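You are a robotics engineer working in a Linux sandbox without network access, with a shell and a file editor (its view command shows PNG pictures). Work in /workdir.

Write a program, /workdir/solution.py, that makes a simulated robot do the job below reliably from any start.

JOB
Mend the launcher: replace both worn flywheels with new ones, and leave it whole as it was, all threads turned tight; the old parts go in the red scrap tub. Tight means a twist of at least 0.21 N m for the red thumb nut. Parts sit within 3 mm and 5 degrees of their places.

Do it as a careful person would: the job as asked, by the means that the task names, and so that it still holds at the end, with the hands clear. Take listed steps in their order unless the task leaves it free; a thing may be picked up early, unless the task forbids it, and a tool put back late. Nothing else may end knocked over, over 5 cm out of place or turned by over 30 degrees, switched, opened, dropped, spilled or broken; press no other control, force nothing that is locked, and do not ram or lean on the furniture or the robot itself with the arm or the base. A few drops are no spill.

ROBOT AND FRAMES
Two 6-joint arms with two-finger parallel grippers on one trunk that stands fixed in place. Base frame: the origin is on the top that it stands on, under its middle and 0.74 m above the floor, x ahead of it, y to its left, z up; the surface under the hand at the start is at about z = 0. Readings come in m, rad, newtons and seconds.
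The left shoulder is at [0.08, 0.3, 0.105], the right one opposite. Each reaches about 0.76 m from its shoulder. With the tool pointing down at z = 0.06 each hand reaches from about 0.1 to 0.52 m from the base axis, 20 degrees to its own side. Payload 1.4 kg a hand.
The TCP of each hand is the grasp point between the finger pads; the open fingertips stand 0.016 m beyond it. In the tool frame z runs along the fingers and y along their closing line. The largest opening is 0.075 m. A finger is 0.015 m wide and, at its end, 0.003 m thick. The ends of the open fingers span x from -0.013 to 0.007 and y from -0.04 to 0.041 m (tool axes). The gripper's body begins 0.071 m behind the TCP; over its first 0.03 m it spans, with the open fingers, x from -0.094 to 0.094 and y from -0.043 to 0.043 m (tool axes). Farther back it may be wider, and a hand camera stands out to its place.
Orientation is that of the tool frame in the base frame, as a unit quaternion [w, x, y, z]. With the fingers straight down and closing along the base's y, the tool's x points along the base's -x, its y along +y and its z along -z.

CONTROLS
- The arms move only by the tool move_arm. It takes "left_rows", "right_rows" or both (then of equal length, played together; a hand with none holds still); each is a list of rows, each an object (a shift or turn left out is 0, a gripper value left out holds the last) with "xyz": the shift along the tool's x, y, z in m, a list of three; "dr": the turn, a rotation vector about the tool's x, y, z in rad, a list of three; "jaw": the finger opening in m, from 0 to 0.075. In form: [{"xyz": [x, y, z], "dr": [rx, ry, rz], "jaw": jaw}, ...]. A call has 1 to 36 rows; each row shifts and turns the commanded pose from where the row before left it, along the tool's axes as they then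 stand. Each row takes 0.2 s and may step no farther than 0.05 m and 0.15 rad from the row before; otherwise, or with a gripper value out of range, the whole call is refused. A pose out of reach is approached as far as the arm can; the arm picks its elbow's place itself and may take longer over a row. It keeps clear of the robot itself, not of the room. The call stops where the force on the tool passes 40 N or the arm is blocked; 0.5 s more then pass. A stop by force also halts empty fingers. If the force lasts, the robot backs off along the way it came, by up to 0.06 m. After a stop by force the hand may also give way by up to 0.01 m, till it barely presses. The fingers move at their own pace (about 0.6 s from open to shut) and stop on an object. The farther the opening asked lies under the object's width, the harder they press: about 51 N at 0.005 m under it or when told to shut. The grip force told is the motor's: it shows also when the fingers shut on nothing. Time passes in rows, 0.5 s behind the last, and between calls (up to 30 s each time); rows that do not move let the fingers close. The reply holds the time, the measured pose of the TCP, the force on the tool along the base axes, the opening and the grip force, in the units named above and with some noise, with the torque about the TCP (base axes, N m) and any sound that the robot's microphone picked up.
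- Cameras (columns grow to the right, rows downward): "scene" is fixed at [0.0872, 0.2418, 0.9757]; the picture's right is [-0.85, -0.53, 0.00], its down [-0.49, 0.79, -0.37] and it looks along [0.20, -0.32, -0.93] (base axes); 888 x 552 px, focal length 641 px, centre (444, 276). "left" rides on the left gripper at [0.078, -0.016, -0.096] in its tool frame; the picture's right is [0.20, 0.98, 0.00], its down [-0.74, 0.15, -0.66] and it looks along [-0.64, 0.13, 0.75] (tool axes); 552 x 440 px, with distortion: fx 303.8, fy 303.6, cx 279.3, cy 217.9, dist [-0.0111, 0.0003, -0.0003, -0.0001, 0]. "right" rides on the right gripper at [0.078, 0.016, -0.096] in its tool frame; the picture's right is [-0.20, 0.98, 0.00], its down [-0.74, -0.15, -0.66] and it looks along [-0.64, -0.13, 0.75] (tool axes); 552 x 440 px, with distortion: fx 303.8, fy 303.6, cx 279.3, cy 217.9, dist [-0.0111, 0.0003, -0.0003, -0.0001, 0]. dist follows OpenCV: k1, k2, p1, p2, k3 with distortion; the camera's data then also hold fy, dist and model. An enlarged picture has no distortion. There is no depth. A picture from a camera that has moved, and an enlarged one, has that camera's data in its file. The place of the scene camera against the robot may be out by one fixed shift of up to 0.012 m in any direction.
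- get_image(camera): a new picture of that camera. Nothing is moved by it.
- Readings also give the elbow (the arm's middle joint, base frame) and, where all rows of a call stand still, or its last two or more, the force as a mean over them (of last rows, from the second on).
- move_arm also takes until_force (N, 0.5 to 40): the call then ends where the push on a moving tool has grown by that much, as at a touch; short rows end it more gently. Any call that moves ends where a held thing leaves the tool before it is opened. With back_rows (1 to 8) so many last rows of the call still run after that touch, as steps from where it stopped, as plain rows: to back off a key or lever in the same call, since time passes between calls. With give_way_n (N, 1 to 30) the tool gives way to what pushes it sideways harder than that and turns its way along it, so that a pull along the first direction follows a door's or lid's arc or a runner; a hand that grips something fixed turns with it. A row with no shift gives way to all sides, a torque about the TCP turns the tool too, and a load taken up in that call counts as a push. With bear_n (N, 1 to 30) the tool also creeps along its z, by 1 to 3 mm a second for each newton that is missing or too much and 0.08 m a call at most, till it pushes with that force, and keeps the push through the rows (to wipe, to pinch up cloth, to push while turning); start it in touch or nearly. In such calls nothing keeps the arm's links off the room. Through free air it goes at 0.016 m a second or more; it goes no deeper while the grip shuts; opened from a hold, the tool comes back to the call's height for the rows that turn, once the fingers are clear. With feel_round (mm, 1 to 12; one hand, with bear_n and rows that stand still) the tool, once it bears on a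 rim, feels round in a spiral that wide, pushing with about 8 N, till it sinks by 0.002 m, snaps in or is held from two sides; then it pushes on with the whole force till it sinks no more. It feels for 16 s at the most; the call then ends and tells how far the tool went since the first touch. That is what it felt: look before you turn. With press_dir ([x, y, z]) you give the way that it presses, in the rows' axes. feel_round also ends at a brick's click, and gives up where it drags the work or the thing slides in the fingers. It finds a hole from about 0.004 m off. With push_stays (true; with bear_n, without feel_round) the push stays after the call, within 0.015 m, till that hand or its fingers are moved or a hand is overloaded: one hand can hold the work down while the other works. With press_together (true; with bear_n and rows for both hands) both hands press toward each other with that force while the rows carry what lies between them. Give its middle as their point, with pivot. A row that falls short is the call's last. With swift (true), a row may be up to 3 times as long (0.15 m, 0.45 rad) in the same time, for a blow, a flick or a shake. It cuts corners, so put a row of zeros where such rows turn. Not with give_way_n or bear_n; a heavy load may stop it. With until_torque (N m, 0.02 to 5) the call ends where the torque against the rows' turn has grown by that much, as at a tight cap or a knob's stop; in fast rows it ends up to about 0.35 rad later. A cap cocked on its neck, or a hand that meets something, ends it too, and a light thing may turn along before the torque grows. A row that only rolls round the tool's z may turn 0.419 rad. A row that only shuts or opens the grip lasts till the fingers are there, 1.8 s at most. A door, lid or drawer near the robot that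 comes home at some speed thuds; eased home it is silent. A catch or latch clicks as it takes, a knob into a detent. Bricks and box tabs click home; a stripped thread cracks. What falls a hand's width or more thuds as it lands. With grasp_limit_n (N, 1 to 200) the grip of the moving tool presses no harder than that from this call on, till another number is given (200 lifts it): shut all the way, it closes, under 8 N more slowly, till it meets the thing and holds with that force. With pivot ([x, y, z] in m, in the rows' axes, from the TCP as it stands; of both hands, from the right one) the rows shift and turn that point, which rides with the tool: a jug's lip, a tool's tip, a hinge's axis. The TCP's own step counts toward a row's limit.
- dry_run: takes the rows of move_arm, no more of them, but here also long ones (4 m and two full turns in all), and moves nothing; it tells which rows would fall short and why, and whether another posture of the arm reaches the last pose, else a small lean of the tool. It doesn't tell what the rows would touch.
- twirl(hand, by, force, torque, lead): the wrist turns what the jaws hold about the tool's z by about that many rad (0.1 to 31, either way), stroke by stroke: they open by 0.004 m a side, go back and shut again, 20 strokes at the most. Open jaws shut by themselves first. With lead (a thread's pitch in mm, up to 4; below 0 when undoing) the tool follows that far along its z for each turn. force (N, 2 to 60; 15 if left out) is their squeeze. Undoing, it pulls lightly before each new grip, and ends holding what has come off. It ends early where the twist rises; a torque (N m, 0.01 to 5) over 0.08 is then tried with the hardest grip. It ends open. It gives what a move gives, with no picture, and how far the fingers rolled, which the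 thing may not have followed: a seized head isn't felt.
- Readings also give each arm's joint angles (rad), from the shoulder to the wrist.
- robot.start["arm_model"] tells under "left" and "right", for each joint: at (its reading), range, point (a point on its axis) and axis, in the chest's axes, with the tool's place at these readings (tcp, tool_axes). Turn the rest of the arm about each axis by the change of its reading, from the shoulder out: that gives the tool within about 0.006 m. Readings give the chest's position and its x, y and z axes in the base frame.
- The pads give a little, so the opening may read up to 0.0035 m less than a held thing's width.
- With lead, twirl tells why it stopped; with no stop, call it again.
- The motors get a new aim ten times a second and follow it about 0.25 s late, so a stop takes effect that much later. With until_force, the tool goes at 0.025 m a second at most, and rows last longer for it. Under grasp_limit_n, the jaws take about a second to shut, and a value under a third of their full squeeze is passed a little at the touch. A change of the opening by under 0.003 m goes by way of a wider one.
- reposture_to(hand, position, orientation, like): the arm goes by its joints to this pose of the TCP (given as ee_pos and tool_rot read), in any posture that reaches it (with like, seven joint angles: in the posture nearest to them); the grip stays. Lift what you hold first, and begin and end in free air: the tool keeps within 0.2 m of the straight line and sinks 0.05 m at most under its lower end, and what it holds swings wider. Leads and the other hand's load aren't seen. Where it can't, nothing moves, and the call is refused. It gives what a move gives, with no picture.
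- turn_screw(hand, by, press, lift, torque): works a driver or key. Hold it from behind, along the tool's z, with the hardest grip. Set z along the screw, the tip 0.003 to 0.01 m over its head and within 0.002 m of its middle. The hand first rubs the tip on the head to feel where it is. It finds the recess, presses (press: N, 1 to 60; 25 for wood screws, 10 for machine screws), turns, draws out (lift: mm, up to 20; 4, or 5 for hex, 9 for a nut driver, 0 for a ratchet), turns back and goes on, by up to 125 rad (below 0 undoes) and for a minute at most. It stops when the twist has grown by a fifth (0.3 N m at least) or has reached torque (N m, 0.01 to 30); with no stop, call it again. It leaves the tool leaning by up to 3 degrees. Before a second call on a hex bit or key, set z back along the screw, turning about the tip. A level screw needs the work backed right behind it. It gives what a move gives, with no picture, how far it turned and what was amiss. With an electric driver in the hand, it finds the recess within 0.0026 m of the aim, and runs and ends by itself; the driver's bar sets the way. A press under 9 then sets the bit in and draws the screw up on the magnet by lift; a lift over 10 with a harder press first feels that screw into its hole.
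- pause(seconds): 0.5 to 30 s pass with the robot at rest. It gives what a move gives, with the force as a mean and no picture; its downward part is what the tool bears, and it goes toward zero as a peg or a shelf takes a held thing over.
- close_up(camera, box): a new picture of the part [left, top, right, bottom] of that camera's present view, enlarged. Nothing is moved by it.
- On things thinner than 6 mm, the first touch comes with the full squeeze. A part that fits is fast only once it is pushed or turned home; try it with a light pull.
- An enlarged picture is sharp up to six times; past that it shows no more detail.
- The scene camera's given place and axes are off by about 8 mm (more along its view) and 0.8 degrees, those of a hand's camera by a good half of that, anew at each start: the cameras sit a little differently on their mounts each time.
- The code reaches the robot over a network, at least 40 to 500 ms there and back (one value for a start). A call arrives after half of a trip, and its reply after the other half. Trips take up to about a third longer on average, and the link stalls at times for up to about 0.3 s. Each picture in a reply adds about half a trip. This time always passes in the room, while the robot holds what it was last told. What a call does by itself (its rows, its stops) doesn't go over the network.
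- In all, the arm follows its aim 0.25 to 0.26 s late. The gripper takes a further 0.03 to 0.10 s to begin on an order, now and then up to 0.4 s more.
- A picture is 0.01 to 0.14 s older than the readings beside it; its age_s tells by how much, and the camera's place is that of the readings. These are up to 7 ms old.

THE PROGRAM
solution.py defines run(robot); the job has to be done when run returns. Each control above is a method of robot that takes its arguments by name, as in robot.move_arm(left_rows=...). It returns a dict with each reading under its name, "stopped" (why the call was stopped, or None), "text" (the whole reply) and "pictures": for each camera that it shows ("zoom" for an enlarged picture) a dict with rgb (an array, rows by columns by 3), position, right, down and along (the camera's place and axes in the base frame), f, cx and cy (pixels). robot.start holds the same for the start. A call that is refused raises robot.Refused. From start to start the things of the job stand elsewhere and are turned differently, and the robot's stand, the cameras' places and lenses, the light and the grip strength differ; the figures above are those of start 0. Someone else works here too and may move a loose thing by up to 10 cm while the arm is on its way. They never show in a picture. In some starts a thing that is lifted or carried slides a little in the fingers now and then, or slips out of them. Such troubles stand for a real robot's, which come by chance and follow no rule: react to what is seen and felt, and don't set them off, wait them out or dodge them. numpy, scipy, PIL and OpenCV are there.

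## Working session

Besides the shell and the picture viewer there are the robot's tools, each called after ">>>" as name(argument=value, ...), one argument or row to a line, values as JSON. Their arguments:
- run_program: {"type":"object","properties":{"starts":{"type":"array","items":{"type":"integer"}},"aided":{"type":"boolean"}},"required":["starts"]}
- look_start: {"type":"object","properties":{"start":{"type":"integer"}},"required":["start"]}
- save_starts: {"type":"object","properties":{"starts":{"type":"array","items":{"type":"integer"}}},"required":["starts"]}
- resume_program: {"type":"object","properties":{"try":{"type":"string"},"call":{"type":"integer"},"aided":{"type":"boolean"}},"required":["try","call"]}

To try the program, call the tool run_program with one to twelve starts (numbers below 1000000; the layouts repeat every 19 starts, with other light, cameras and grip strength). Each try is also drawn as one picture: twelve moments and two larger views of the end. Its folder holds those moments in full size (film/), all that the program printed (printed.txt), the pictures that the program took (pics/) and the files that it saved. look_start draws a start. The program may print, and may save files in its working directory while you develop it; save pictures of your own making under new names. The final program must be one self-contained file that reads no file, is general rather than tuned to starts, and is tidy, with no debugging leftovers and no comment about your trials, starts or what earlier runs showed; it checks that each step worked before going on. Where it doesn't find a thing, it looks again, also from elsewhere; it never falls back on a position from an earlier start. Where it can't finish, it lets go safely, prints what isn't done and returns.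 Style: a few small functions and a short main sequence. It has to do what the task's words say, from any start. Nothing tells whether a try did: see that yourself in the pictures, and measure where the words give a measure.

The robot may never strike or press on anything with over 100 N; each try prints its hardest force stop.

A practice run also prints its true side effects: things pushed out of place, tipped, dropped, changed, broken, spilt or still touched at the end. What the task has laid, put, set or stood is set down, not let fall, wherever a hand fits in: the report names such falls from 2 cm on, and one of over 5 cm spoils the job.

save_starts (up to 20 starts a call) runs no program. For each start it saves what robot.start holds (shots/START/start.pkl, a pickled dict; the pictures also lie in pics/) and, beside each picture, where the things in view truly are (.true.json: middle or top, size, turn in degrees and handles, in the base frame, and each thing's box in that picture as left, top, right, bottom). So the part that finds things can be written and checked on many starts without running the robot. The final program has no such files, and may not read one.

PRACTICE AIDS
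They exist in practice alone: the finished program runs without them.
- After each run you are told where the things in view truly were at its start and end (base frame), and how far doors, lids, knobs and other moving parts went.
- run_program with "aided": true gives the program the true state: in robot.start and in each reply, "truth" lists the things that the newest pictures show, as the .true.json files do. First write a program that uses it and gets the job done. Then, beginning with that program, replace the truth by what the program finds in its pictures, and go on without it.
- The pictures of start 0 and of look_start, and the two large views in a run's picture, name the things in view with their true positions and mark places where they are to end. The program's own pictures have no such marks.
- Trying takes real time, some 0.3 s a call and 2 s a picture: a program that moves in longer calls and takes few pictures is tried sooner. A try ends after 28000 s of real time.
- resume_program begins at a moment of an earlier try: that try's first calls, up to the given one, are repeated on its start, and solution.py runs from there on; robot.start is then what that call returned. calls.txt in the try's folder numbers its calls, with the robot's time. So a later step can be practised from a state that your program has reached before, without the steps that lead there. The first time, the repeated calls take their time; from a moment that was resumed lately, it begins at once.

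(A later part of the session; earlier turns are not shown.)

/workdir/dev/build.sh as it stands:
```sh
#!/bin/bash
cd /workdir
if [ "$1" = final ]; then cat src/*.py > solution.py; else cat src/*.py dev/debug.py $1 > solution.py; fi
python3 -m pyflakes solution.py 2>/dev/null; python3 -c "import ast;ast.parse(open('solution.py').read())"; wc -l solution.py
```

```bash
cd /workdir; cat src/f*.py src/g*.py
```

```text
# ---------------------------------------------------------------- choosing hands, holds and places

ROLLS = np.arange(-2.2, 2.21, 0.1)
TILTS = np.arange(-0.3, 0.71, 0.1)


def holds(kind):
    """The tool poses, in a thing's frame, in which it may be gripped."""
    return [pointing_down(kind.grip.height * UP, yaw, tilt) @ pose(-kind.grip.depth * UP)
            for tilt in TILTS for yaw in ((0, np.pi) if kind is GUARD else (0,))]


def tilt_of(hold):
    return np.arccos(min(1, -hold[2, 2]))


def tools(hand, kind, hold, places, rolls=ROLLS):
    """For each place the tool poses that hold a thing there; a round one may be held from any side."""
    if kind is GUARD:
        return levelled(places)[..., None, :, :] @ hold
    return pose(places[..., None, :3, 3]) @ turned(np.add.outer(hand.polar(places)[1], rolls)) @ hold


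def is_seat(place):
    return place[2, 3] > 0.05


def awkwardness(heights, hand, kind, hold, places):
    """The cost of each of those tool poses; infinite if out of reach or in the way of something."""
    poses = tools(hand, kind, hold, places)
    lift = kind.grip.entry + 0.01 if is_seat(places[0]) else 0.03
    slack = np.minimum(hand.slack(poses), hand.slack(raised(poses, lift)))
    cost, reached = np.full(slack.shape, np.inf), (slack > 0) & hand.clear_of_base(poses)
    tight = tightness(heights, poses[reached], hand_points(kind.grip.width + 0.012))
    cost[reached] = np.where(tight < 1, 3 * tight ** 2, np.inf) + np.maximum(0, 1 - slack[reached] / 0.2) ** 2
    for T in hand.missed:
        cost += 0.6 * np.maximum(0, 1 - np.linalg.norm((poses - T) * [1, 1, 1, 10], axis=(-1, -2)) ** 2)
    return cost


def widest_arc(cost):
    """The first and last index of the longest run of rolls that are easy enough to turn a nut through."""
    edges = np.flatnonzero(np.diff(np.r_[0, cost < 1, 0])).reshape(-1, 2)
    return max(edges - [0, 1], key=np.ptp, default=(0, 0))


def costs(heights, hand, kind, hold, places):
    """As awkwardness, but a nut on its stud is met in the middle of the arc that the hand can turn through."""
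    cost = awkwardness(heights, hand, kind, hold, places)
    if kind is NUT and is_seat(places[0]):
        first, last = widest_arc(cost[0])
        cost[:] = np.inf
        if last - first >= 6:
            cost[0, (first + last) // 2] = 30 / (last - first)
    return cost + 2 * tilt_of(hold)


def table_spots(bench, thing):
    x, y = np.mgrid[0.12:0.43:0.025, -0.55:0.56:0.025].reshape(2, -1)
    yaws = np.radians(range(0, 360, 15) if thing.kind is GUARD else [0])
    spots = (pose(np.c_[x, y, 0 * x])[:, None] @ turned(yaws)).reshape(-1, 4, 4)
    free = tightness(bench.heights(thing), spots, underside(thing.kind)) == 0
    free &= np.min([hand.polar(spots)[0] for hand in bench.hands], 0) > 0.17
    return spots[free & (apart(spots, bench.tub.place) > TUB.pattern.width + 0.02)]


def tub_spots(bench, thing):
    spots = bench.tub.place @ pose(np.array([[x, 0, 0.004] for x in (-0.04, -0.033, 0.033, 0.04)]))
    return spots[tightness(bench.heights(thing), spots, underside(thing.kind)) < 0.9]


def seat_spots(bench, thing):
    return bench.seat(thing)[None]


def plan(bench, thing, spots):
    """The hand and hold that take a thing to one of the spots (None: anywhere on the table).

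    If there is none, it gives the hand and hold for a first leg, and the spots from which the rest can be done.
    """
    heights, grips = bench.heights(thing), [(hand, hold) for hand in bench.hands for hold in holds(thing.kind)]

    def rate(places, wanted=np.zeros(len(grips))):
        return np.array([costs(heights, hand, thing.kind, hold, places).min(1) + extra if extra < np.inf
                         else np.full(len(places), np.inf) for (hand, hold), extra in zip(grips, wanted)])

    take = rate(thing.place[None])[:, 0]
    if spots is not None and not len(spots):
        raise Trouble(f"there is no room for the {thing.name}")
    give = 0 * np.isinf(take) if spots is None else rate(spots).min(1)
    if min(take + give) < np.inf:
        return *grips[np.argmin(take + give)], None
    stops = table_spots(bench, thing)
    onward = rate(stops, give).min(0)
    both = rate(stops, take) + onward
    if both.min() == np.inf:
        raise Trouble(f"no hand can take the {thing.name} there")
    best = both.min(1).argmin()
    return *grips[best], stops[both[best] < both.min() + 0.3]


# ---------------------------------------------------------------- moving about and looking

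SAFE_HEIGHT = 0.19
OPEN = 0.075
# Radius, azimuth and roll about an arm's base, counted outward.
SURVEY = [(0.2, 0.6, 1.2), (0.2, 0.6, 0.5), (0.2, 0.6, -0.2), (0.2, 0.1, 0), (0.2, -0.6, 0.9),
          (0.25, -0.8, 0), (0.3, -0.8, -0.9), (0.2, -0.6, -1.2), (0.2, 0, -1.2)]
# Shifts of the hand, backward, sideways and up, for another look at the same thing.
VIEWPOINTS = [(0, 0, 0), (-0.03, 0, 0.03), (0, 0.07, 0.02), (0, -0.07, 0.02), (0.05, 0, 0.05)]


def crossing(hand, goal, height):
    """The level part of a way to the goal: nearly straight, but clear of the arm's base."""
    ends = np.array([hand.tool, goal])
    ends = hand.leaned(raised(ends, np.maximum(0, height - ends[:, 2, 3])))
    (q0, q1), ((r0, r1), (a0, a1)) = hand.joints(ends), hand.polar(ends)
    share = np.linspace(0, 1, 2 + int(max(abs(q1 - q0)) / 0.11))
    way = hand.at(q0 + share[:, None] * (q1 - q0))
    radius, azimuth = hand.polar(way)
    straight = (r0 + share * (r1 - r0)) * np.cos((a1 - a0) / 2) / np.cos((a1 - a0) * (share - 0.5))
    way[:, :2, 3] += (np.maximum(straight, min(r0, r1, 0.22)) - radius)[:, None] * np.c_[np.cos(azimuth), np.sin(azimuth)]
    way[:, 2, 3] = np.interp(share, (0, 1), ends[:, 2, 3])
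    return hand.leaned(way)


def column(hand, T, height):
    """The way straight up from T to a height."""
    rises = np.linspace(0, height - T[2, 3], 1 + int(abs(height - T[2, 3]) / 0.03 + 0.9))
    return hand.leaned(raised(T, rises))


def travel(bench, hand, goal):
    """Goes up, across on the lowest clear level, and down to the goal, leaning where it must."""
    points, heights = hand_points(hand.opening), bench.heights()
    if hand.load:
        points = np.vstack([points, apply(inv(hand.hold), underside(hand.load.kind))])
    levels = (SAFE_HEIGHT,) if bench.launcher.place is None else (0.07, 0.11, 0.15, 0.17, 0.19, 0.21, 0.23)
    ways = [crossing(hand, goal, height) for height in levels]
    way = min(ways, key=lambda way: tightness(heights, raised(way, -0.025), points).max() + way[:, 2, 3].mean())
    up, down = column(hand, hand.tool, way[0, 2, 3]), column(hand, goal, way[-1, 2, 3])[::-1]
    hand.play(*up[1:], *way[1:], *down[1:], catch_up=0.3)


def come_down(bench, hand, T, within):
    if apart(hand.tool, T) > 0.015:
        travel(bench, hand, raised(T, 0.025))
    hand.settle(T, within)


def park(bench, hand):
    aside = hand.station(0.2, 0.9 * hand.outward, SAFE_HEIGHT)
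    if apart(hand.tool, aside) > 0.04:
        travel(bench, hand, aside)


def survey(bench, farther):
    """Takes pictures of the whole table with each hand in turn."""
    views = []
    for hand in bench.hands:
        park(bench, hand)
    for hand in bench.hands:
        shots = []
        hand.play(OPEN)
        for radius, azimuth, roll in SURVEY:
            travel(bench, hand, hand.station(radius + farther, (azimuth + 4 * farther) * hand.outward,
                                             SAFE_HEIGHT, roll * hand.outward))
            shots.append(hand.shoot())
        if hand.wood is None:
            hand.get_to_know(shots)
        views += [hand.view(shot) for shot in shots]
        park(bench, hand)
    return views


def search(bench, thing, views=()):
    """Finds a thing in the pictures at hand, else in new ones; gives the pictures that showed it."""
    for farther in (0.0, 0.05, -0.04):
        views = views or survey(bench, farther)
        if bench.find(views, thing):
            return views
        views = ()
    raise GiveUp(f"the {thing.name} is not to be found")


def calibrate(bench, hand):
    """Looks at the launcher with the wrist at several rolls, which shows the errors of the hand's readings."""
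    radius, azimuth = min(hand.polar(nut.place) for nut in bench.nuts)
    for back, height, roll in ((0.04, 0.19, -0.9), (0.0, 0.17, 0.0), (0.02, 0.175, 0.9)):
        travel(bench, hand, hand.station(min(radius, 0.42) - back, azimuth, height, roll * hand.outward))
        bench.locate(hand.view(), bench.launcher)
    park(bench, hand)


def look(bench, hand, target, near):
    """Locates the target from the pose near, else from round about, and checks the load.

    It gives how far the target stands off its seat, if it is on the launcher.
    """
    seated = target is not None and target.on is bench.launcher
    missing = anchor = bench.launcher if seated else target
    for shift in VIEWPOINTS:
        travel(bench, hand, pose(rotate(turned(heading(near)), shift)) @ near)
        view = hand.view()
        if hand.load:
            hand.check_load(view)
        doubt = bench.locate(view, anchor, close=True) if anchor else 0.0
        bench.note_table(view)
        if doubt is None:
            continue
        seen = bench.off_seat(view, target) if seated else 0.0
        if seen is None:
            missing = missing and target
            continue
        missing, rise = None, seen
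        if doubt < (0.0012 if anchor is bench.launcher else 0.003):
            break
    if missing:
        missing.lost, missing.on = True, None
        raise Trouble(f"the {missing.name} is not where it was")
    return rise
```

```bash
cd /workdir; cat src/h*.py src/i*.py; cat dev/debug.py
```

```text
# ---------------------------------------------------------------- thumb nuts

TIGHT = 0.35  # N m read beyond the wrist's friction; leaves room for the reading's error
AJAR = 0.042
FULL_GRIP = 200
SLIPPING_GRIP = 30  # lets the nut slip in the fingers long before its thread could strip


class Spanner:
    """A hand at a nut on its stud. It keeps count of how many turns the nut stands off its seat."""

    def __init__(self, bench, hand, nut, hold, rise):
        self.hand, self.nut, self.hold, self.turns = hand, nut, hold, rise / PITCH
        cost = awkwardness(bench.heights(nut), hand, NUT, hold, seat_spots(bench, nut))[0]
        self.low, self.high = ROLLS[list(widest_arc(cost))]
        if self.high - self.low < 0.4:
            raise Trouble("there is no room to turn the thumb nut")

    def poses(self, rolls, turns):
        return raised(tools(self.hand, NUT, self.hold, self.nut.place, rolls), np.clip(PITCH * turns, 0, THREAD))

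    @property
    def roll(self):
        return twist(self.hand.tool @ inv(self.poses([0], 0)[0]))[5]

    def stroke(self, to, squeeze=None, **options):
        """Rolls about the stud, with the nut gripped or, given no squeeze, with the jaws ajar."""
        hand, start = self.hand, self.roll
        rolls = np.linspace(start, to, int(abs(to - start) * (1 + 4 * tilt_of(self.hold)) / 0.42) + 2)[1:]
        gain = 1 / (2 * np.pi) if squeeze else 0.0
        way = self.poses(rolls, self.turns + gain * (rolls - start))
        try:
            hand.play(0 if squeeze else AJAR, *way, swing=0.44, swift=True, grasp_limit_n=squeeze or FULL_GRIP, **options)
        finally:
            self.turns += gain * (self.roll - start)
        if squeeze and not hand.holds(self.nut):
            raise Trouble("the thumb nut is not between the fingers")
        return way[-1]

    def unscrew(self):
        """Turns the nut off its thread; ends holding it, and gives the tool's pose."""
        if self.turns > 4:  # a nut that has only just caught binds unless it is first turned in a little
            self.stroke(self.high)
            self.stroke(self.low, SLIPPING_GRIP)
        while self.turns < 10:
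            top = self.stroke(self.high, FULL_GRIP)
            if PITCH * self.turns > THREAD + 0.0003:
                height = self.hand.tool[2, 3]
                self.hand.play(raised(top, 0.008), raised(top, 0.008))
                if self.hand.tool[2, 3] - height > 0.0035:
                    return top
                self.hand.play(top)
            self.stroke(self.low)
        raise Trouble("the thumb nut does not come off")

    def turn_tight(self):
        """Turns the nut on in small steps with the full grip; tells whether it came to stand up to TIGHT."""
        rolls = np.arange(min(self.high, (self.low + self.high) / 2 + 0.45), self.low, -0.06)[:13]
        self.stroke(rolls[0])
        self.hand.play(*self.poses(rolls[1:3], self.turns))
        friction = self.hand.steady_twist()
        for T in self.poses(rolls[3:], self.turns):
            self.hand.play(0, T, grasp_limit_n=FULL_GRIP)
            if self.hand.steady_twist() - friction > TIGHT and self.hand.holds(self.nut):
                return True
        return False

    def screw(self):
        """Runs the nut down its stud and turns it tight."""
        for _ in range(int(12 * 2 * np.pi / (self.high - self.low))):
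            self.stroke(self.high)
            try:
                self.stroke(self.low, SLIPPING_GRIP, until_torque=0.2)
                seated = self.turns < -2
            except Stopped:
                seated = True
            if seated and self.turn_tight():
                return
        raise Trouble("the thumb nut does not get tight")


# ---------------------------------------------------------------- taking and putting

def approach(bench, hand, thing, hold):
    """Looks at a thing and brings the fingers round it; gives the tool's pose and the thing's rise off its seat."""
    choice = costs(bench.heights(thing), hand, thing.kind, hold, thing.place[None]).argmin()
    planned = tools(hand, thing.kind, hold, thing.place)[choice]
    hand.play(OPEN)
    rise = look(bench, hand, thing, raised(planned, 0.05))
    grip, rise = tools(hand, thing.kind, hold, thing.place)[choice], rise * (rise > 0.002)
    if apart(planned, grip) > 0.012 or abs(twist(inv(planned) @ grip)[5]) > 0.1:
        raise Trouble(f"the {thing.name} has moved")
    hand.play(thing.kind.grip.width + 0.018)
    come_down(bench, hand, raised(grip, rise + 0.022), 0.003)
    seen = thing.place
    if thing.on is None and (not bench.locate(hand.view(), thing) or apart(seen, thing.place) > 0.005):
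        raise Trouble(f"the {thing.name} is still moving")
    hand.settle(raised(grip, rise), 0.001)
    if thing.on is bench.launcher:
        bench.launcher_pushed()
    return raised(grip, rise), rise


def pick(bench, hand, thing, hold):
    """Takes a thing from the table or off the launcher."""
    grip, rise = approach(bench, hand, thing, hold)
    clearance = thing.kind.grip.entry - rise if is_seat(thing.place) else 0.015
    if thing.on is bench.launcher and thing.kind is NUT:
        grip, clearance = Spanner(bench, hand, thing, hold, rise).unscrew(), NUT.grip.entry - THREAD
    else:
        hand.play(0, grasp_limit_n=FULL_GRIP)
        if not hand.holds(thing):
            raise Trouble(f"the fingers missed the {thing.name}")
    hand.play(*column(hand, grip, grip[2, 3] + clearance + 0.022)[1:])
    if hand.holds(thing) and hand.tool[2, 3] < grip[2, 3] + clearance:
        hand.play(grip)
        raise Trouble(f"the {thing.name} is caught")
    hand.load, hand.hold, thing.place, thing.on = thing, hold, None, None
    if not hand.holds(thing):
        raise Trouble(f"the {thing.name} did not come along")


def aim(bench, hand, spots, landmark, height):
    """Takes the load over the best spot and looks from there; gives the tool's final pose."""
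    thing = hand.load
    cost = costs(bench.heights(), hand, thing.kind, hand.hold, spots) + 2 * apart(spots, hand.tool)[:, None]
    if not len(spots) or cost.min() == np.inf:
        raise Trouble(f"the {thing.name} cannot be put down as it is held")
    best, choice = np.unravel_index(cost.argmin(), cost.shape)
    spot, before = spots[best], landmark and landmark.place
    planned = tools(hand, thing.kind, hand.hold, spot)[choice]
    look(bench, hand, landmark, raised(planned, height))
    if landmark:
        spot = landmark.place @ inv(before) @ spot
    elif tightness(bench.heights(), spot, underside(thing.kind)) > 0.6:
        raise Trouble(f"something lies where the {thing.name} was to go")
    goal = tools(hand, thing.kind, hand.hold, spot)[choice]
    if apart(planned, goal) > 0.02 or hand.slack(goal) < -0.04:
        raise Trouble(f"the place for the {thing.name} has shifted")
    return goal


def withdraw(hand, T, opening):
    """Eases off to T, opens the fingers and lifts them clear."""
    hand.play(T, opening)
    hand.play(*column(hand, T, T[2, 3] + 0.04)[1:], OPEN)


def let_go(bench, hand, goal, on=None):
    """Leaves the load where it has come to rest over the goal, and looks at it; gives its rise off its seat."""
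    thing, hand.load, rest = hand.load, None, raised(goal, -hand.miss(goal)[2])
    thing.on = on
    bench.set_place(thing, on.place @ thing.seat if on else upright(rest @ inv(hand.hold)))
    withdraw(hand, rest, thing.kind.grip.width + 0.009)
    return look(bench, hand, thing, raised(goal, 0.055))


def set_down(bench, hand, spots, landmark=None):
    """Sets the load down on the table or in the tub."""
    goal = aim(bench, hand, spots, landmark, 0.06)
    come_down(bench, hand, raised(goal, 0.04 if landmark else 0.02), 0.002)
    hand.play(*raised(goal, np.array([0.012, 0.006, 0.002, -0.002, -0.006, -0.006])))
    if hand.miss(goal)[2] < -0.012:
        raise Trouble(f"something is under the {hand.load.name}")
    let_go(bench, hand, goal)


def started(bench, hand):
    """Whether all of the load has sunk below the top of its shaft or studs."""
    thing = hand.load
    if thing.kind is GUARD:
        hand.check_load(hand.view())
    highest = apply(inv(bench.seat(thing)) @ hand.tool @ inv(hand.hold), underside(thing.kind))[:, 2].max()
    return thing.kind.grip.entry - highest > (0.005 if thing.kind is NUT else 0.007)


def slide_on(bench, hand):
    """Gets the load started on its shaft or studs, aiming ever farther round; gives the tool's pose at the seat."""
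    thing, entry = hand.load, hand.load.kind.grip.entry
    pace = np.array([0.0018, 0.0007, 0] if thing.kind is GUARD else [0.0011, 0.0011, 0])
    for k in range(12):
        goal = aim(bench, hand, seat_spots(bench, thing), bench.launcher, entry + 0.02)
        goal = pose(rotate(bench.launcher.place, pace * np.sqrt(k) * turned(2.4 * k)[:3, 0])) @ goal
        come_down(bench, hand, raised(goal, entry + 0.004), 0.0006)
        bench.launcher_pushed()
        for depths in ((0.0, 0.004, 0.008, 0.012, 0.012), (0.016, 0.02, 0.02)):
            hand.play(*raised(goal, entry - np.array(depths)))
            if started(bench, hand):
                return goal
        hand.play(raised(goal, entry + 0.02))
    raise Trouble(f"the {thing.name} does not go on")


def mount(bench, hand):
    """Puts a flywheel or the guard home on the launcher, or a nut on the start of its thread."""
    thing, goal = hand.load, slide_on(bench, hand)
    if thing.kind is GUARD:
        hand.play(*raised(goal, np.array([0.006, 0.001, -0.004, -0.004])))
    if thing.kind is NEW:
        for push in (-0.012, -0.002, 0.007, 0.014, 0.021):
            hand.play(raised(goal, -push))
            if "snap" in hand.text:
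                break
    if let_go(bench, hand, goal, bench.launcher) > 0.0025 + THREAD * (thing.kind is NUT):
        raise Trouble(f"the {thing.name} does not sit right")


# ---------------------------------------------------------------- the job

def make_safe(bench, hand):
    """After a trouble: sets down what the hand still holds, and gets the fingers clear."""
    thing = hand.load
    for _ in range(3):
        if hand.load and hand.holds(thing):
            with suppress(Trouble):
                spots = table_spots(bench, thing)
                set_down(bench, hand, spots[apart(spots, hand.tool) > 0.1])
    if hand.load and hand.holds(thing):
        with suppress(Trouble):
            hand.play(*column(hand, hand.tool, 0.012), until_force=15)
    if hand.load:
        below = upright(hand.tool @ inv(hand.hold))
        hand.load, thing.place, thing.lost = None, raised(below, -below[2, 3]), True
    hand.sent = None
    withdraw(hand, hand.tool, min(OPEN, hand.opening + 0.012))


def get_ready(bench, thing, spots):
    """Plans a step, and takes the other hand out of the way."""
    hand, hold, stops = plan(bench, thing, spots)
    park(bench, bench.hands[hand is bench.hands[0]])
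    bench.busy = hand
    return hand, hold, stops


def set_aside(bench, thing):
    hand, hold, _ = get_ready(bench, thing, table_spots(bench, thing))
    pick(bench, hand, thing, hold)
    set_down(bench, hand, table_spots(bench, thing))
    return True


def scrap(bench, wheel):
    spots = tub_spots(bench, wheel)
    hand, hold, stops = get_ready(bench, wheel, spots)
    pick(bench, hand, wheel, hold)
    set_down(bench, hand, *((spots, bench.tub) if stops is None else (stops,)))
    inside = inv(bench.tub.place) @ wheel.place
    if (abs(inside[:2, 3]) < (0.06, 0.03)).all():
        wheel.on, wheel.seat = bench.tub, inside
    return wheel.on is bench.tub


def fit_on(bench, thing):
    hand, hold, stops = get_ready(bench, thing, seat_spots(bench, thing))
    pick(bench, hand, thing, hold)
    if stops is None:
        mount(bench, hand)
    else:
        set_down(bench, hand, stops)
    return thing.on is bench.launcher


def tighten(bench, nut):
    if nut.on is not bench.launcher and not fit_on(bench, nut):
        return False
    hand, hold, _ = get_ready(bench, nut, None)
    grip, rise = approach(bench, hand, nut, hold)
    Spanner(bench, hand, nut, hold, rise).screw()
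    withdraw(hand, hand.tool, AJAR)
    if look(bench, hand, nut, raised(grip, 0.05 - rise)) > 0.002:
        raise Trouble("the thumb nut is not down on the guard")
    return True


def persist(bench, step, thing):
    """Does a step until it has worked, starting over after each trouble."""
    for _ in range(8):
        bench.busy = None
        try:
            for wanted in (bench.launcher, bench.tub, thing):
                if wanted.lost:
                    search(bench, wanted)
            if step(bench, thing):
                return
        except Trouble as trouble:
            print(f"Trying again: {trouble}.")
            if bench.busy:
                with suppress(Trouble):
                    make_safe(bench, bench.busy)
            else:
                thing.lost = thing.on is None
    raise GiveUp(f"every attempt with the {thing.name} failed")


def get_bearings(bench, launcher):
    """Finds the launcher, calibrates both hands on it, then finds the rest and the free table."""
    views = search(bench, launcher)
    for view in views:
        bench.locate(view, launcher)
        bench.note_table(view)
    for hand in bench.hands:
        calibrate(bench, hand)
    for thing in (bench.tub, *bench.new):
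        search(bench, thing, views)
    bench.bare[:] = False
    for view in views:
        bench.note_table(view)
    for new, worn in zip(*(sorted(wheels, key=lambda wheel: wheel.place[1, 3]) for wheels in (bench.new, bench.worn))):
        new.seat = worn.seat
    return True


def run(robot):
    bench = Bench(robot)
    to_do = [(get_bearings, bench.launcher)]
    to_do += [(set_aside, thing) for thing in (*bench.nuts, bench.guard)]
    to_do += [(scrap, wheel) for wheel in bench.worn]
    to_do += [(fit_on, thing) for thing in (*bench.new, bench.guard)]
    to_do += [(tighten, nut) for nut in bench.nuts]
    try:
        while to_do:
            persist(bench, *to_do[0])
            del to_do[0]
        print("The launcher is mended.")
    except (GiveUp, robot.Refused) as reason:
        print(f"Stopping: {reason}. Not done:",
              ", ".join(f"{step.__name__.replace('_', ' ')} ({thing.name})" for step, thing in to_do))
    for hand in bench.hands:
        with suppress(Trouble, robot.Refused):
            if hand.load:
                make_safe(bench, hand)
            park(bench, hand)


# ======== dev logging
import pickle as _pk, time as _time, functools as _ft
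np.set_printoptions(precision=2, suppress=True, linewidth=220)
_S = dict(t=0, n=0, truth=None, calls=0, bench=None, t0=_time.time())
def note(*a):
    with open('notes.txt', 'a') as f: print(f"[{_S['calls']} {_S['t']:.0f}]", *a, file=f)
class _Robot:
    def __init__(s, r): s._r = r; s.start = r.start; s.Refused = r.Refused
    def __getattr__(s, k):
        f = getattr(s._r, k)
        def g(*a, **kw):
            r = f(*a, **kw); _S['calls'] += 1; _S['t'] = r.get('t', _S['t']); _S['truth'] = r.get('truth', _S['truth']); _S['last'] = r
            extra = [l for l in r['text'].split('\n') if not l.startswith(('left_', 'right_', 'chest', 't:', 'stops so far', 'left joints', 'right joints'))]
            if k != 'get_image' and (extra or r['stopped']): note('      reply', r['stopped'], ' | '.join(extra)[:260])
            return r
        return g
def _truth(*names):
    return ' '.join(f"<{t['name'][:5]} {np.array(t.get('centre', t.get('top'))) * 1000} {t['yaw']} {t.get('tilt')}>" for t in _S['truth'] or [] if any(n in t['name'] for n in names))
def _changes():
    now = {f"<{t['name'].replace('red ', '')[:5]} {' '.join(str(round(v * 1000)) for v in t.get('centre', t.get('top')))} y{t['yaw']:.0f} t{t.get('tilt')}>" for t in _S['truth'] or []}
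    new = now - _S.setdefault('seen', set()); _S['seen'] |= now
    return ' '.join(sorted(new))
def _draw(view, T, parts, tag):
    im = view.image.astype(np.uint8); hidden = view.hidden.copy()
    for p in parts:
        e, u, n = view.outline(apply(T, p.points), hidden); view.cover(hidden, apply(T, p.points)); ok = np.zeros(len(u), bool)
        if p.inside and len(u):
            w, ok = view.borders(p, u, n, 3); ok &= np.linalg.norm(w - u, axis=1) < 1.2
        for a, o in zip(u, ok): cv2.circle(im, tuple(np.rint(a * 16).astype(int).tolist()), 10, ((0, 255, 255) if o else (255, 255, 0)) if p.inside else (0, 0, 255), -1, cv2.LINE_AA, 4)
    cv2.imwrite(f"fit_{getattr(view, 'call', 0):04d}_{tag}.jpg", im[:340, :, ::-1])
def _wrap(owner, name, after=None, before=None):
    f = getattr(owner, name) if owner else globals()[name]
    @_ft.wraps(f)
    def g(*a, **k):
        pre = before(*a, **k) if before else None
        r = f(*a, **k)
        if after: after(r, pre, *a, **k)
        return r
    setattr(owner, name, g) if owner else globals().__setitem__(name, g)
def _mm(T): return T[:3, 3] * 1000
def _fit(r, pre, view, *a, **k): _S['fits'] = _S.get('fits', []) + [f'{r.good}/{r.shown}']
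_wrap(View, 'fit', _fit)
def _fits():
    f = _S.get('fits', []); _S['fits'] = []; return ','.join(f)
def _view(r, pre, hand, shot=None):
    r.call = _S['calls'] if shot is None else shot[0].get('call', 0)
_wrap(Hand, 'view', _view)
def _shoot(r, pre, hand):
    r[0]['call'] = _S['calls']
    with open('shots.pkl', 'ab') as f: _pk.dump(dict(call=_S['calls'], side=hand.side, shot=r, errors=hand.errors.copy(), mount=hand.mount, wood=hand.wood, hold=hand.hold, load=hand.load and hand.load.name, truth=_S['truth']), f)
_wrap(Hand, 'shoot', _shoot)
def _loc(r, pre, bench, view, thing, **k):
    fits = _fits()
    if r is None and view.call != _S['calls']: return
    P = inv(view.hand.camera(view)) @ thing.place; e = adjoint(view.hand.mount @ pre) @ twist(inv(pre) @ P)
    d = _mm(thing.place) - _mm(view.hand.camera(view) @ pre)
    note(f"    locate {thing.name} {view.hand.side[0]}{view.call} {fits} sd={r and round(r * 1000, 1)} at {_mm(thing.place)} yaw {np.degrees(heading(thing.place)):.1f} d={d}" + (f" e={e[:3] * 1000} {np.degrees(e[3:])}" if thing.kind is LAUNCHER else ''))
    _draw(view, P, bench.parts(thing), thing.name.split()[0] + ('' if r else '_no'))
_wrap(Bench, 'locate', _loc, lambda bench, view, thing, **k: (_fits(), bench.expected(view, thing)[0])[1])
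def _cl(r, pre, hand, view):
    old, hidden = pre; d = twist(inv(old) @ hand.hold); c = _mm(inv(hand.hold)) - _mm(inv(old))
    note(f"    load {hand.load.name} {_fits()} shift {c} turn {np.degrees(-d[3:])}")
    keep, view.hidden = view.hidden, hidden; _draw(view, inv(hand.hold @ hand.mount), hand.load.kind.parts, 'held'); view.hidden = keep
_wrap(Hand, 'check_load', _cl, lambda hand, view: (_fits(), (hand.hold, view.hidden.copy()))[1])
_wrap(Bench, 'off_seat', lambda r, pre, b, v, t: note(f"    off_seat {t.name} {_fits()} {r and round(r * 1000, 1)}"))
def _play(r, pre, hand, *steps, **k):
    P = [s for s in steps if not np.isscalar(s)]; m = hand.miss(P[-1]) if P else np.zeros(6); L = _S['last']
    note(f"      {hand.side[0]} {len(steps)} at {_mm(hand.tool).round(1)} miss {(m[:3] * 1000).round(1)} {np.degrees(m[3:]).round(1)} f {np.array(L[hand.side + '_contact_force'])} m {hand.twist} w {hand.opening * 1000:.1f} g {L[hand.side + '_grip_force']}")
_wrap(Hand, 'play', _play)
_wrap(Hand, 'steady_twist', lambda r, pre, h: note('    twist', round(r, 3), 'first', pre, 'last', h.twist, _truth('nut')), lambda h: h.twist)
for _n in ('unscrew', 'screw', 'turn_tight'):
    _wrap(Spanner, _n, (lambda n: lambda r, pre, s: note(f"  {n} done {r if n == 'turn_tight' else ''} turns {s.turns:.1f}", _changes()))(_n), (lambda n: lambda s: note(f"  {n} turns {s.turns:.1f} arc {s.low:.1f} {s.high:.1f}", _changes()))(_n))
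_wrap(None, 'plan', lambda r, pre, b, t, s: note(f"  plan {t.name} at {_mm(t.place)} {r[0].side} tilt {tilt_of(r[1]):.1f} relay {r[2] is not None}"))
for _n in ('pick', 'set_down', 'mount', 'slide_on', 'calibrate', 'survey', 'make_safe', 'let_go'):
    _wrap(None, _n, (lambda n: lambda r, pre, *a, **k: note(f"  {n} done", _changes()))(_n), (lambda n: lambda *a, **k: note(f"  {n}"))(_n))
def _dump(bench, step, thing):
    note(f"MOVE {_S['n']} {step.__name__} {thing.name}  real {_time.time() - _S['t0']:.0f}")
    st = dict(state=bench.state, doubt=bench.doubt, bare=bench.bare, hands=[(h.mount, h.wood) for h in bench.hands], calls=_S['calls'],
              things=[(t.place, t.seat, t.lost, t.on and bench.things.index(t.on)) for t in bench.things], new=[bench.things.index(t) for t in bench.new])
    _pk.dump(st, open(f"state_{_S['n']:02d}.pkl", 'wb')); _S['n'] += 1
_wrap(None, 'persist', None, _dump)
_wrap(None, 'started', lambda r, pre, b, h: note('    started', r, (apply(inv(b.launcher.place @ h.load.seat) @ h.tool @ inv(h.hold), underside(h.load.kind))[:, 2].max() * 1000 - h.load.kind.grip.entry * 1000).round(1)))
def print(*a, _p=print, **k):
    if 'file' not in k: note('!!', *a)
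    _p(*a, **k)
_run = run
def run(robot):
    import traceback
    try: _run(_Robot(robot))
    except Exception:
        note(traceback.format_exc()); print(traceback.format_exc()[-500:])
    note('END real', round(_time.time() - _S['t0']))
def _restore(robot, run, n, start=None):
    """Bench as it was before step n of a run."""
    s0 = _pk.load(open(f'/workdir/shots/{start if start is not None else int(run.split("start")[1]) % 19}/start.pkl', 'rb'))
    now = dict(robot.start); robot.start = s0
    bench = Bench(robot); st = _pk.load(open(f'/workdir/runs/{run}/state_{n:02d}.pkl', 'rb'))
    bench.state[:], bench.doubt, bench.bare = st['state'], st['doubt'], st['bare']
    for h, (m, w) in zip(bench.hands, st['hands']): h.mount, h.wood = m, w
    for t, (p, s, l, o) in zip(bench.things, st['things']): t.place, t.seat, t.lost, t.on = p, s, l, (bench.things[o] if o else None)
    r = robot.pause(seconds=0.5)
    for h in bench.hands: h.take(r)
    return bench
def _rel(bench, hand):
    """True and believed offset of the load from its seat, in the tool's heading frame (mm), and yaw."""
    t = hand.load; tr = _S['truth'] or []; est = inv(bench.launcher.place @ t.seat) @ hand.tool @ inv(hand.hold)
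    est_xy = rotate(turned(heading(bench.launcher.place) - heading(hand.tool)), est[:3, 3]) * 1000
    L = [x for x in tr if x['name'] == 'launcher base']; here = (hand.tool @ inv(hand.hold))[:3, 3]
    M = [x for x in tr if x['name'].endswith(t.name) and np.linalg.norm(np.array(x['centre']) - here) < 0.03]
    if not L or not M: return f'est {est_xy}'
    yaw = np.radians(L[0]['yaw']); yaw += np.pi * (np.cos(yaw - heading(bench.launcher.place)) < 0)
    seat = pose(np.array(L[0]['centre']) * [1, 1, 0], yaw * UP) @ t.seat
    d = rotate(turned(-heading(hand.tool)), np.array(M[0]['centre']) - seat[:3, 3] - UP * {'thumb nut': 0.007, 'guard': 0.004}.get(t.name, 0.01)) * 1000
    return f"{t.name[:3]} {hand.side[0]} tilt {tilt_of(hand.hold):.1f} true {d[0]:.1f} {d[1]:.1f} {d[2]:.1f} est {est_xy[0]:.1f} {est_xy[1]:.1f} {est_xy[2]:.1f} lean {M[0].get('tilt')} dyaw {(M[0]['yaw'] - L[0]['yaw'] + 90) % 180 - 90 if t.kind is GUARD else 0}"
_wrap(None, 'come_down', lambda r, pre, b, h, T, w: note('    REL', _rel(b, h)) if w < 0.0008 else None)
```

```bash
cd /workdir; rm -rf /tmp/src_034; cp -r src /tmp/src_034; dev/build.sh final; grep -n "open(\|pickle\|truth" solution.py; awk 'length>120' solution.py | wc -l
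```

```text
1379 solution.py
9
```

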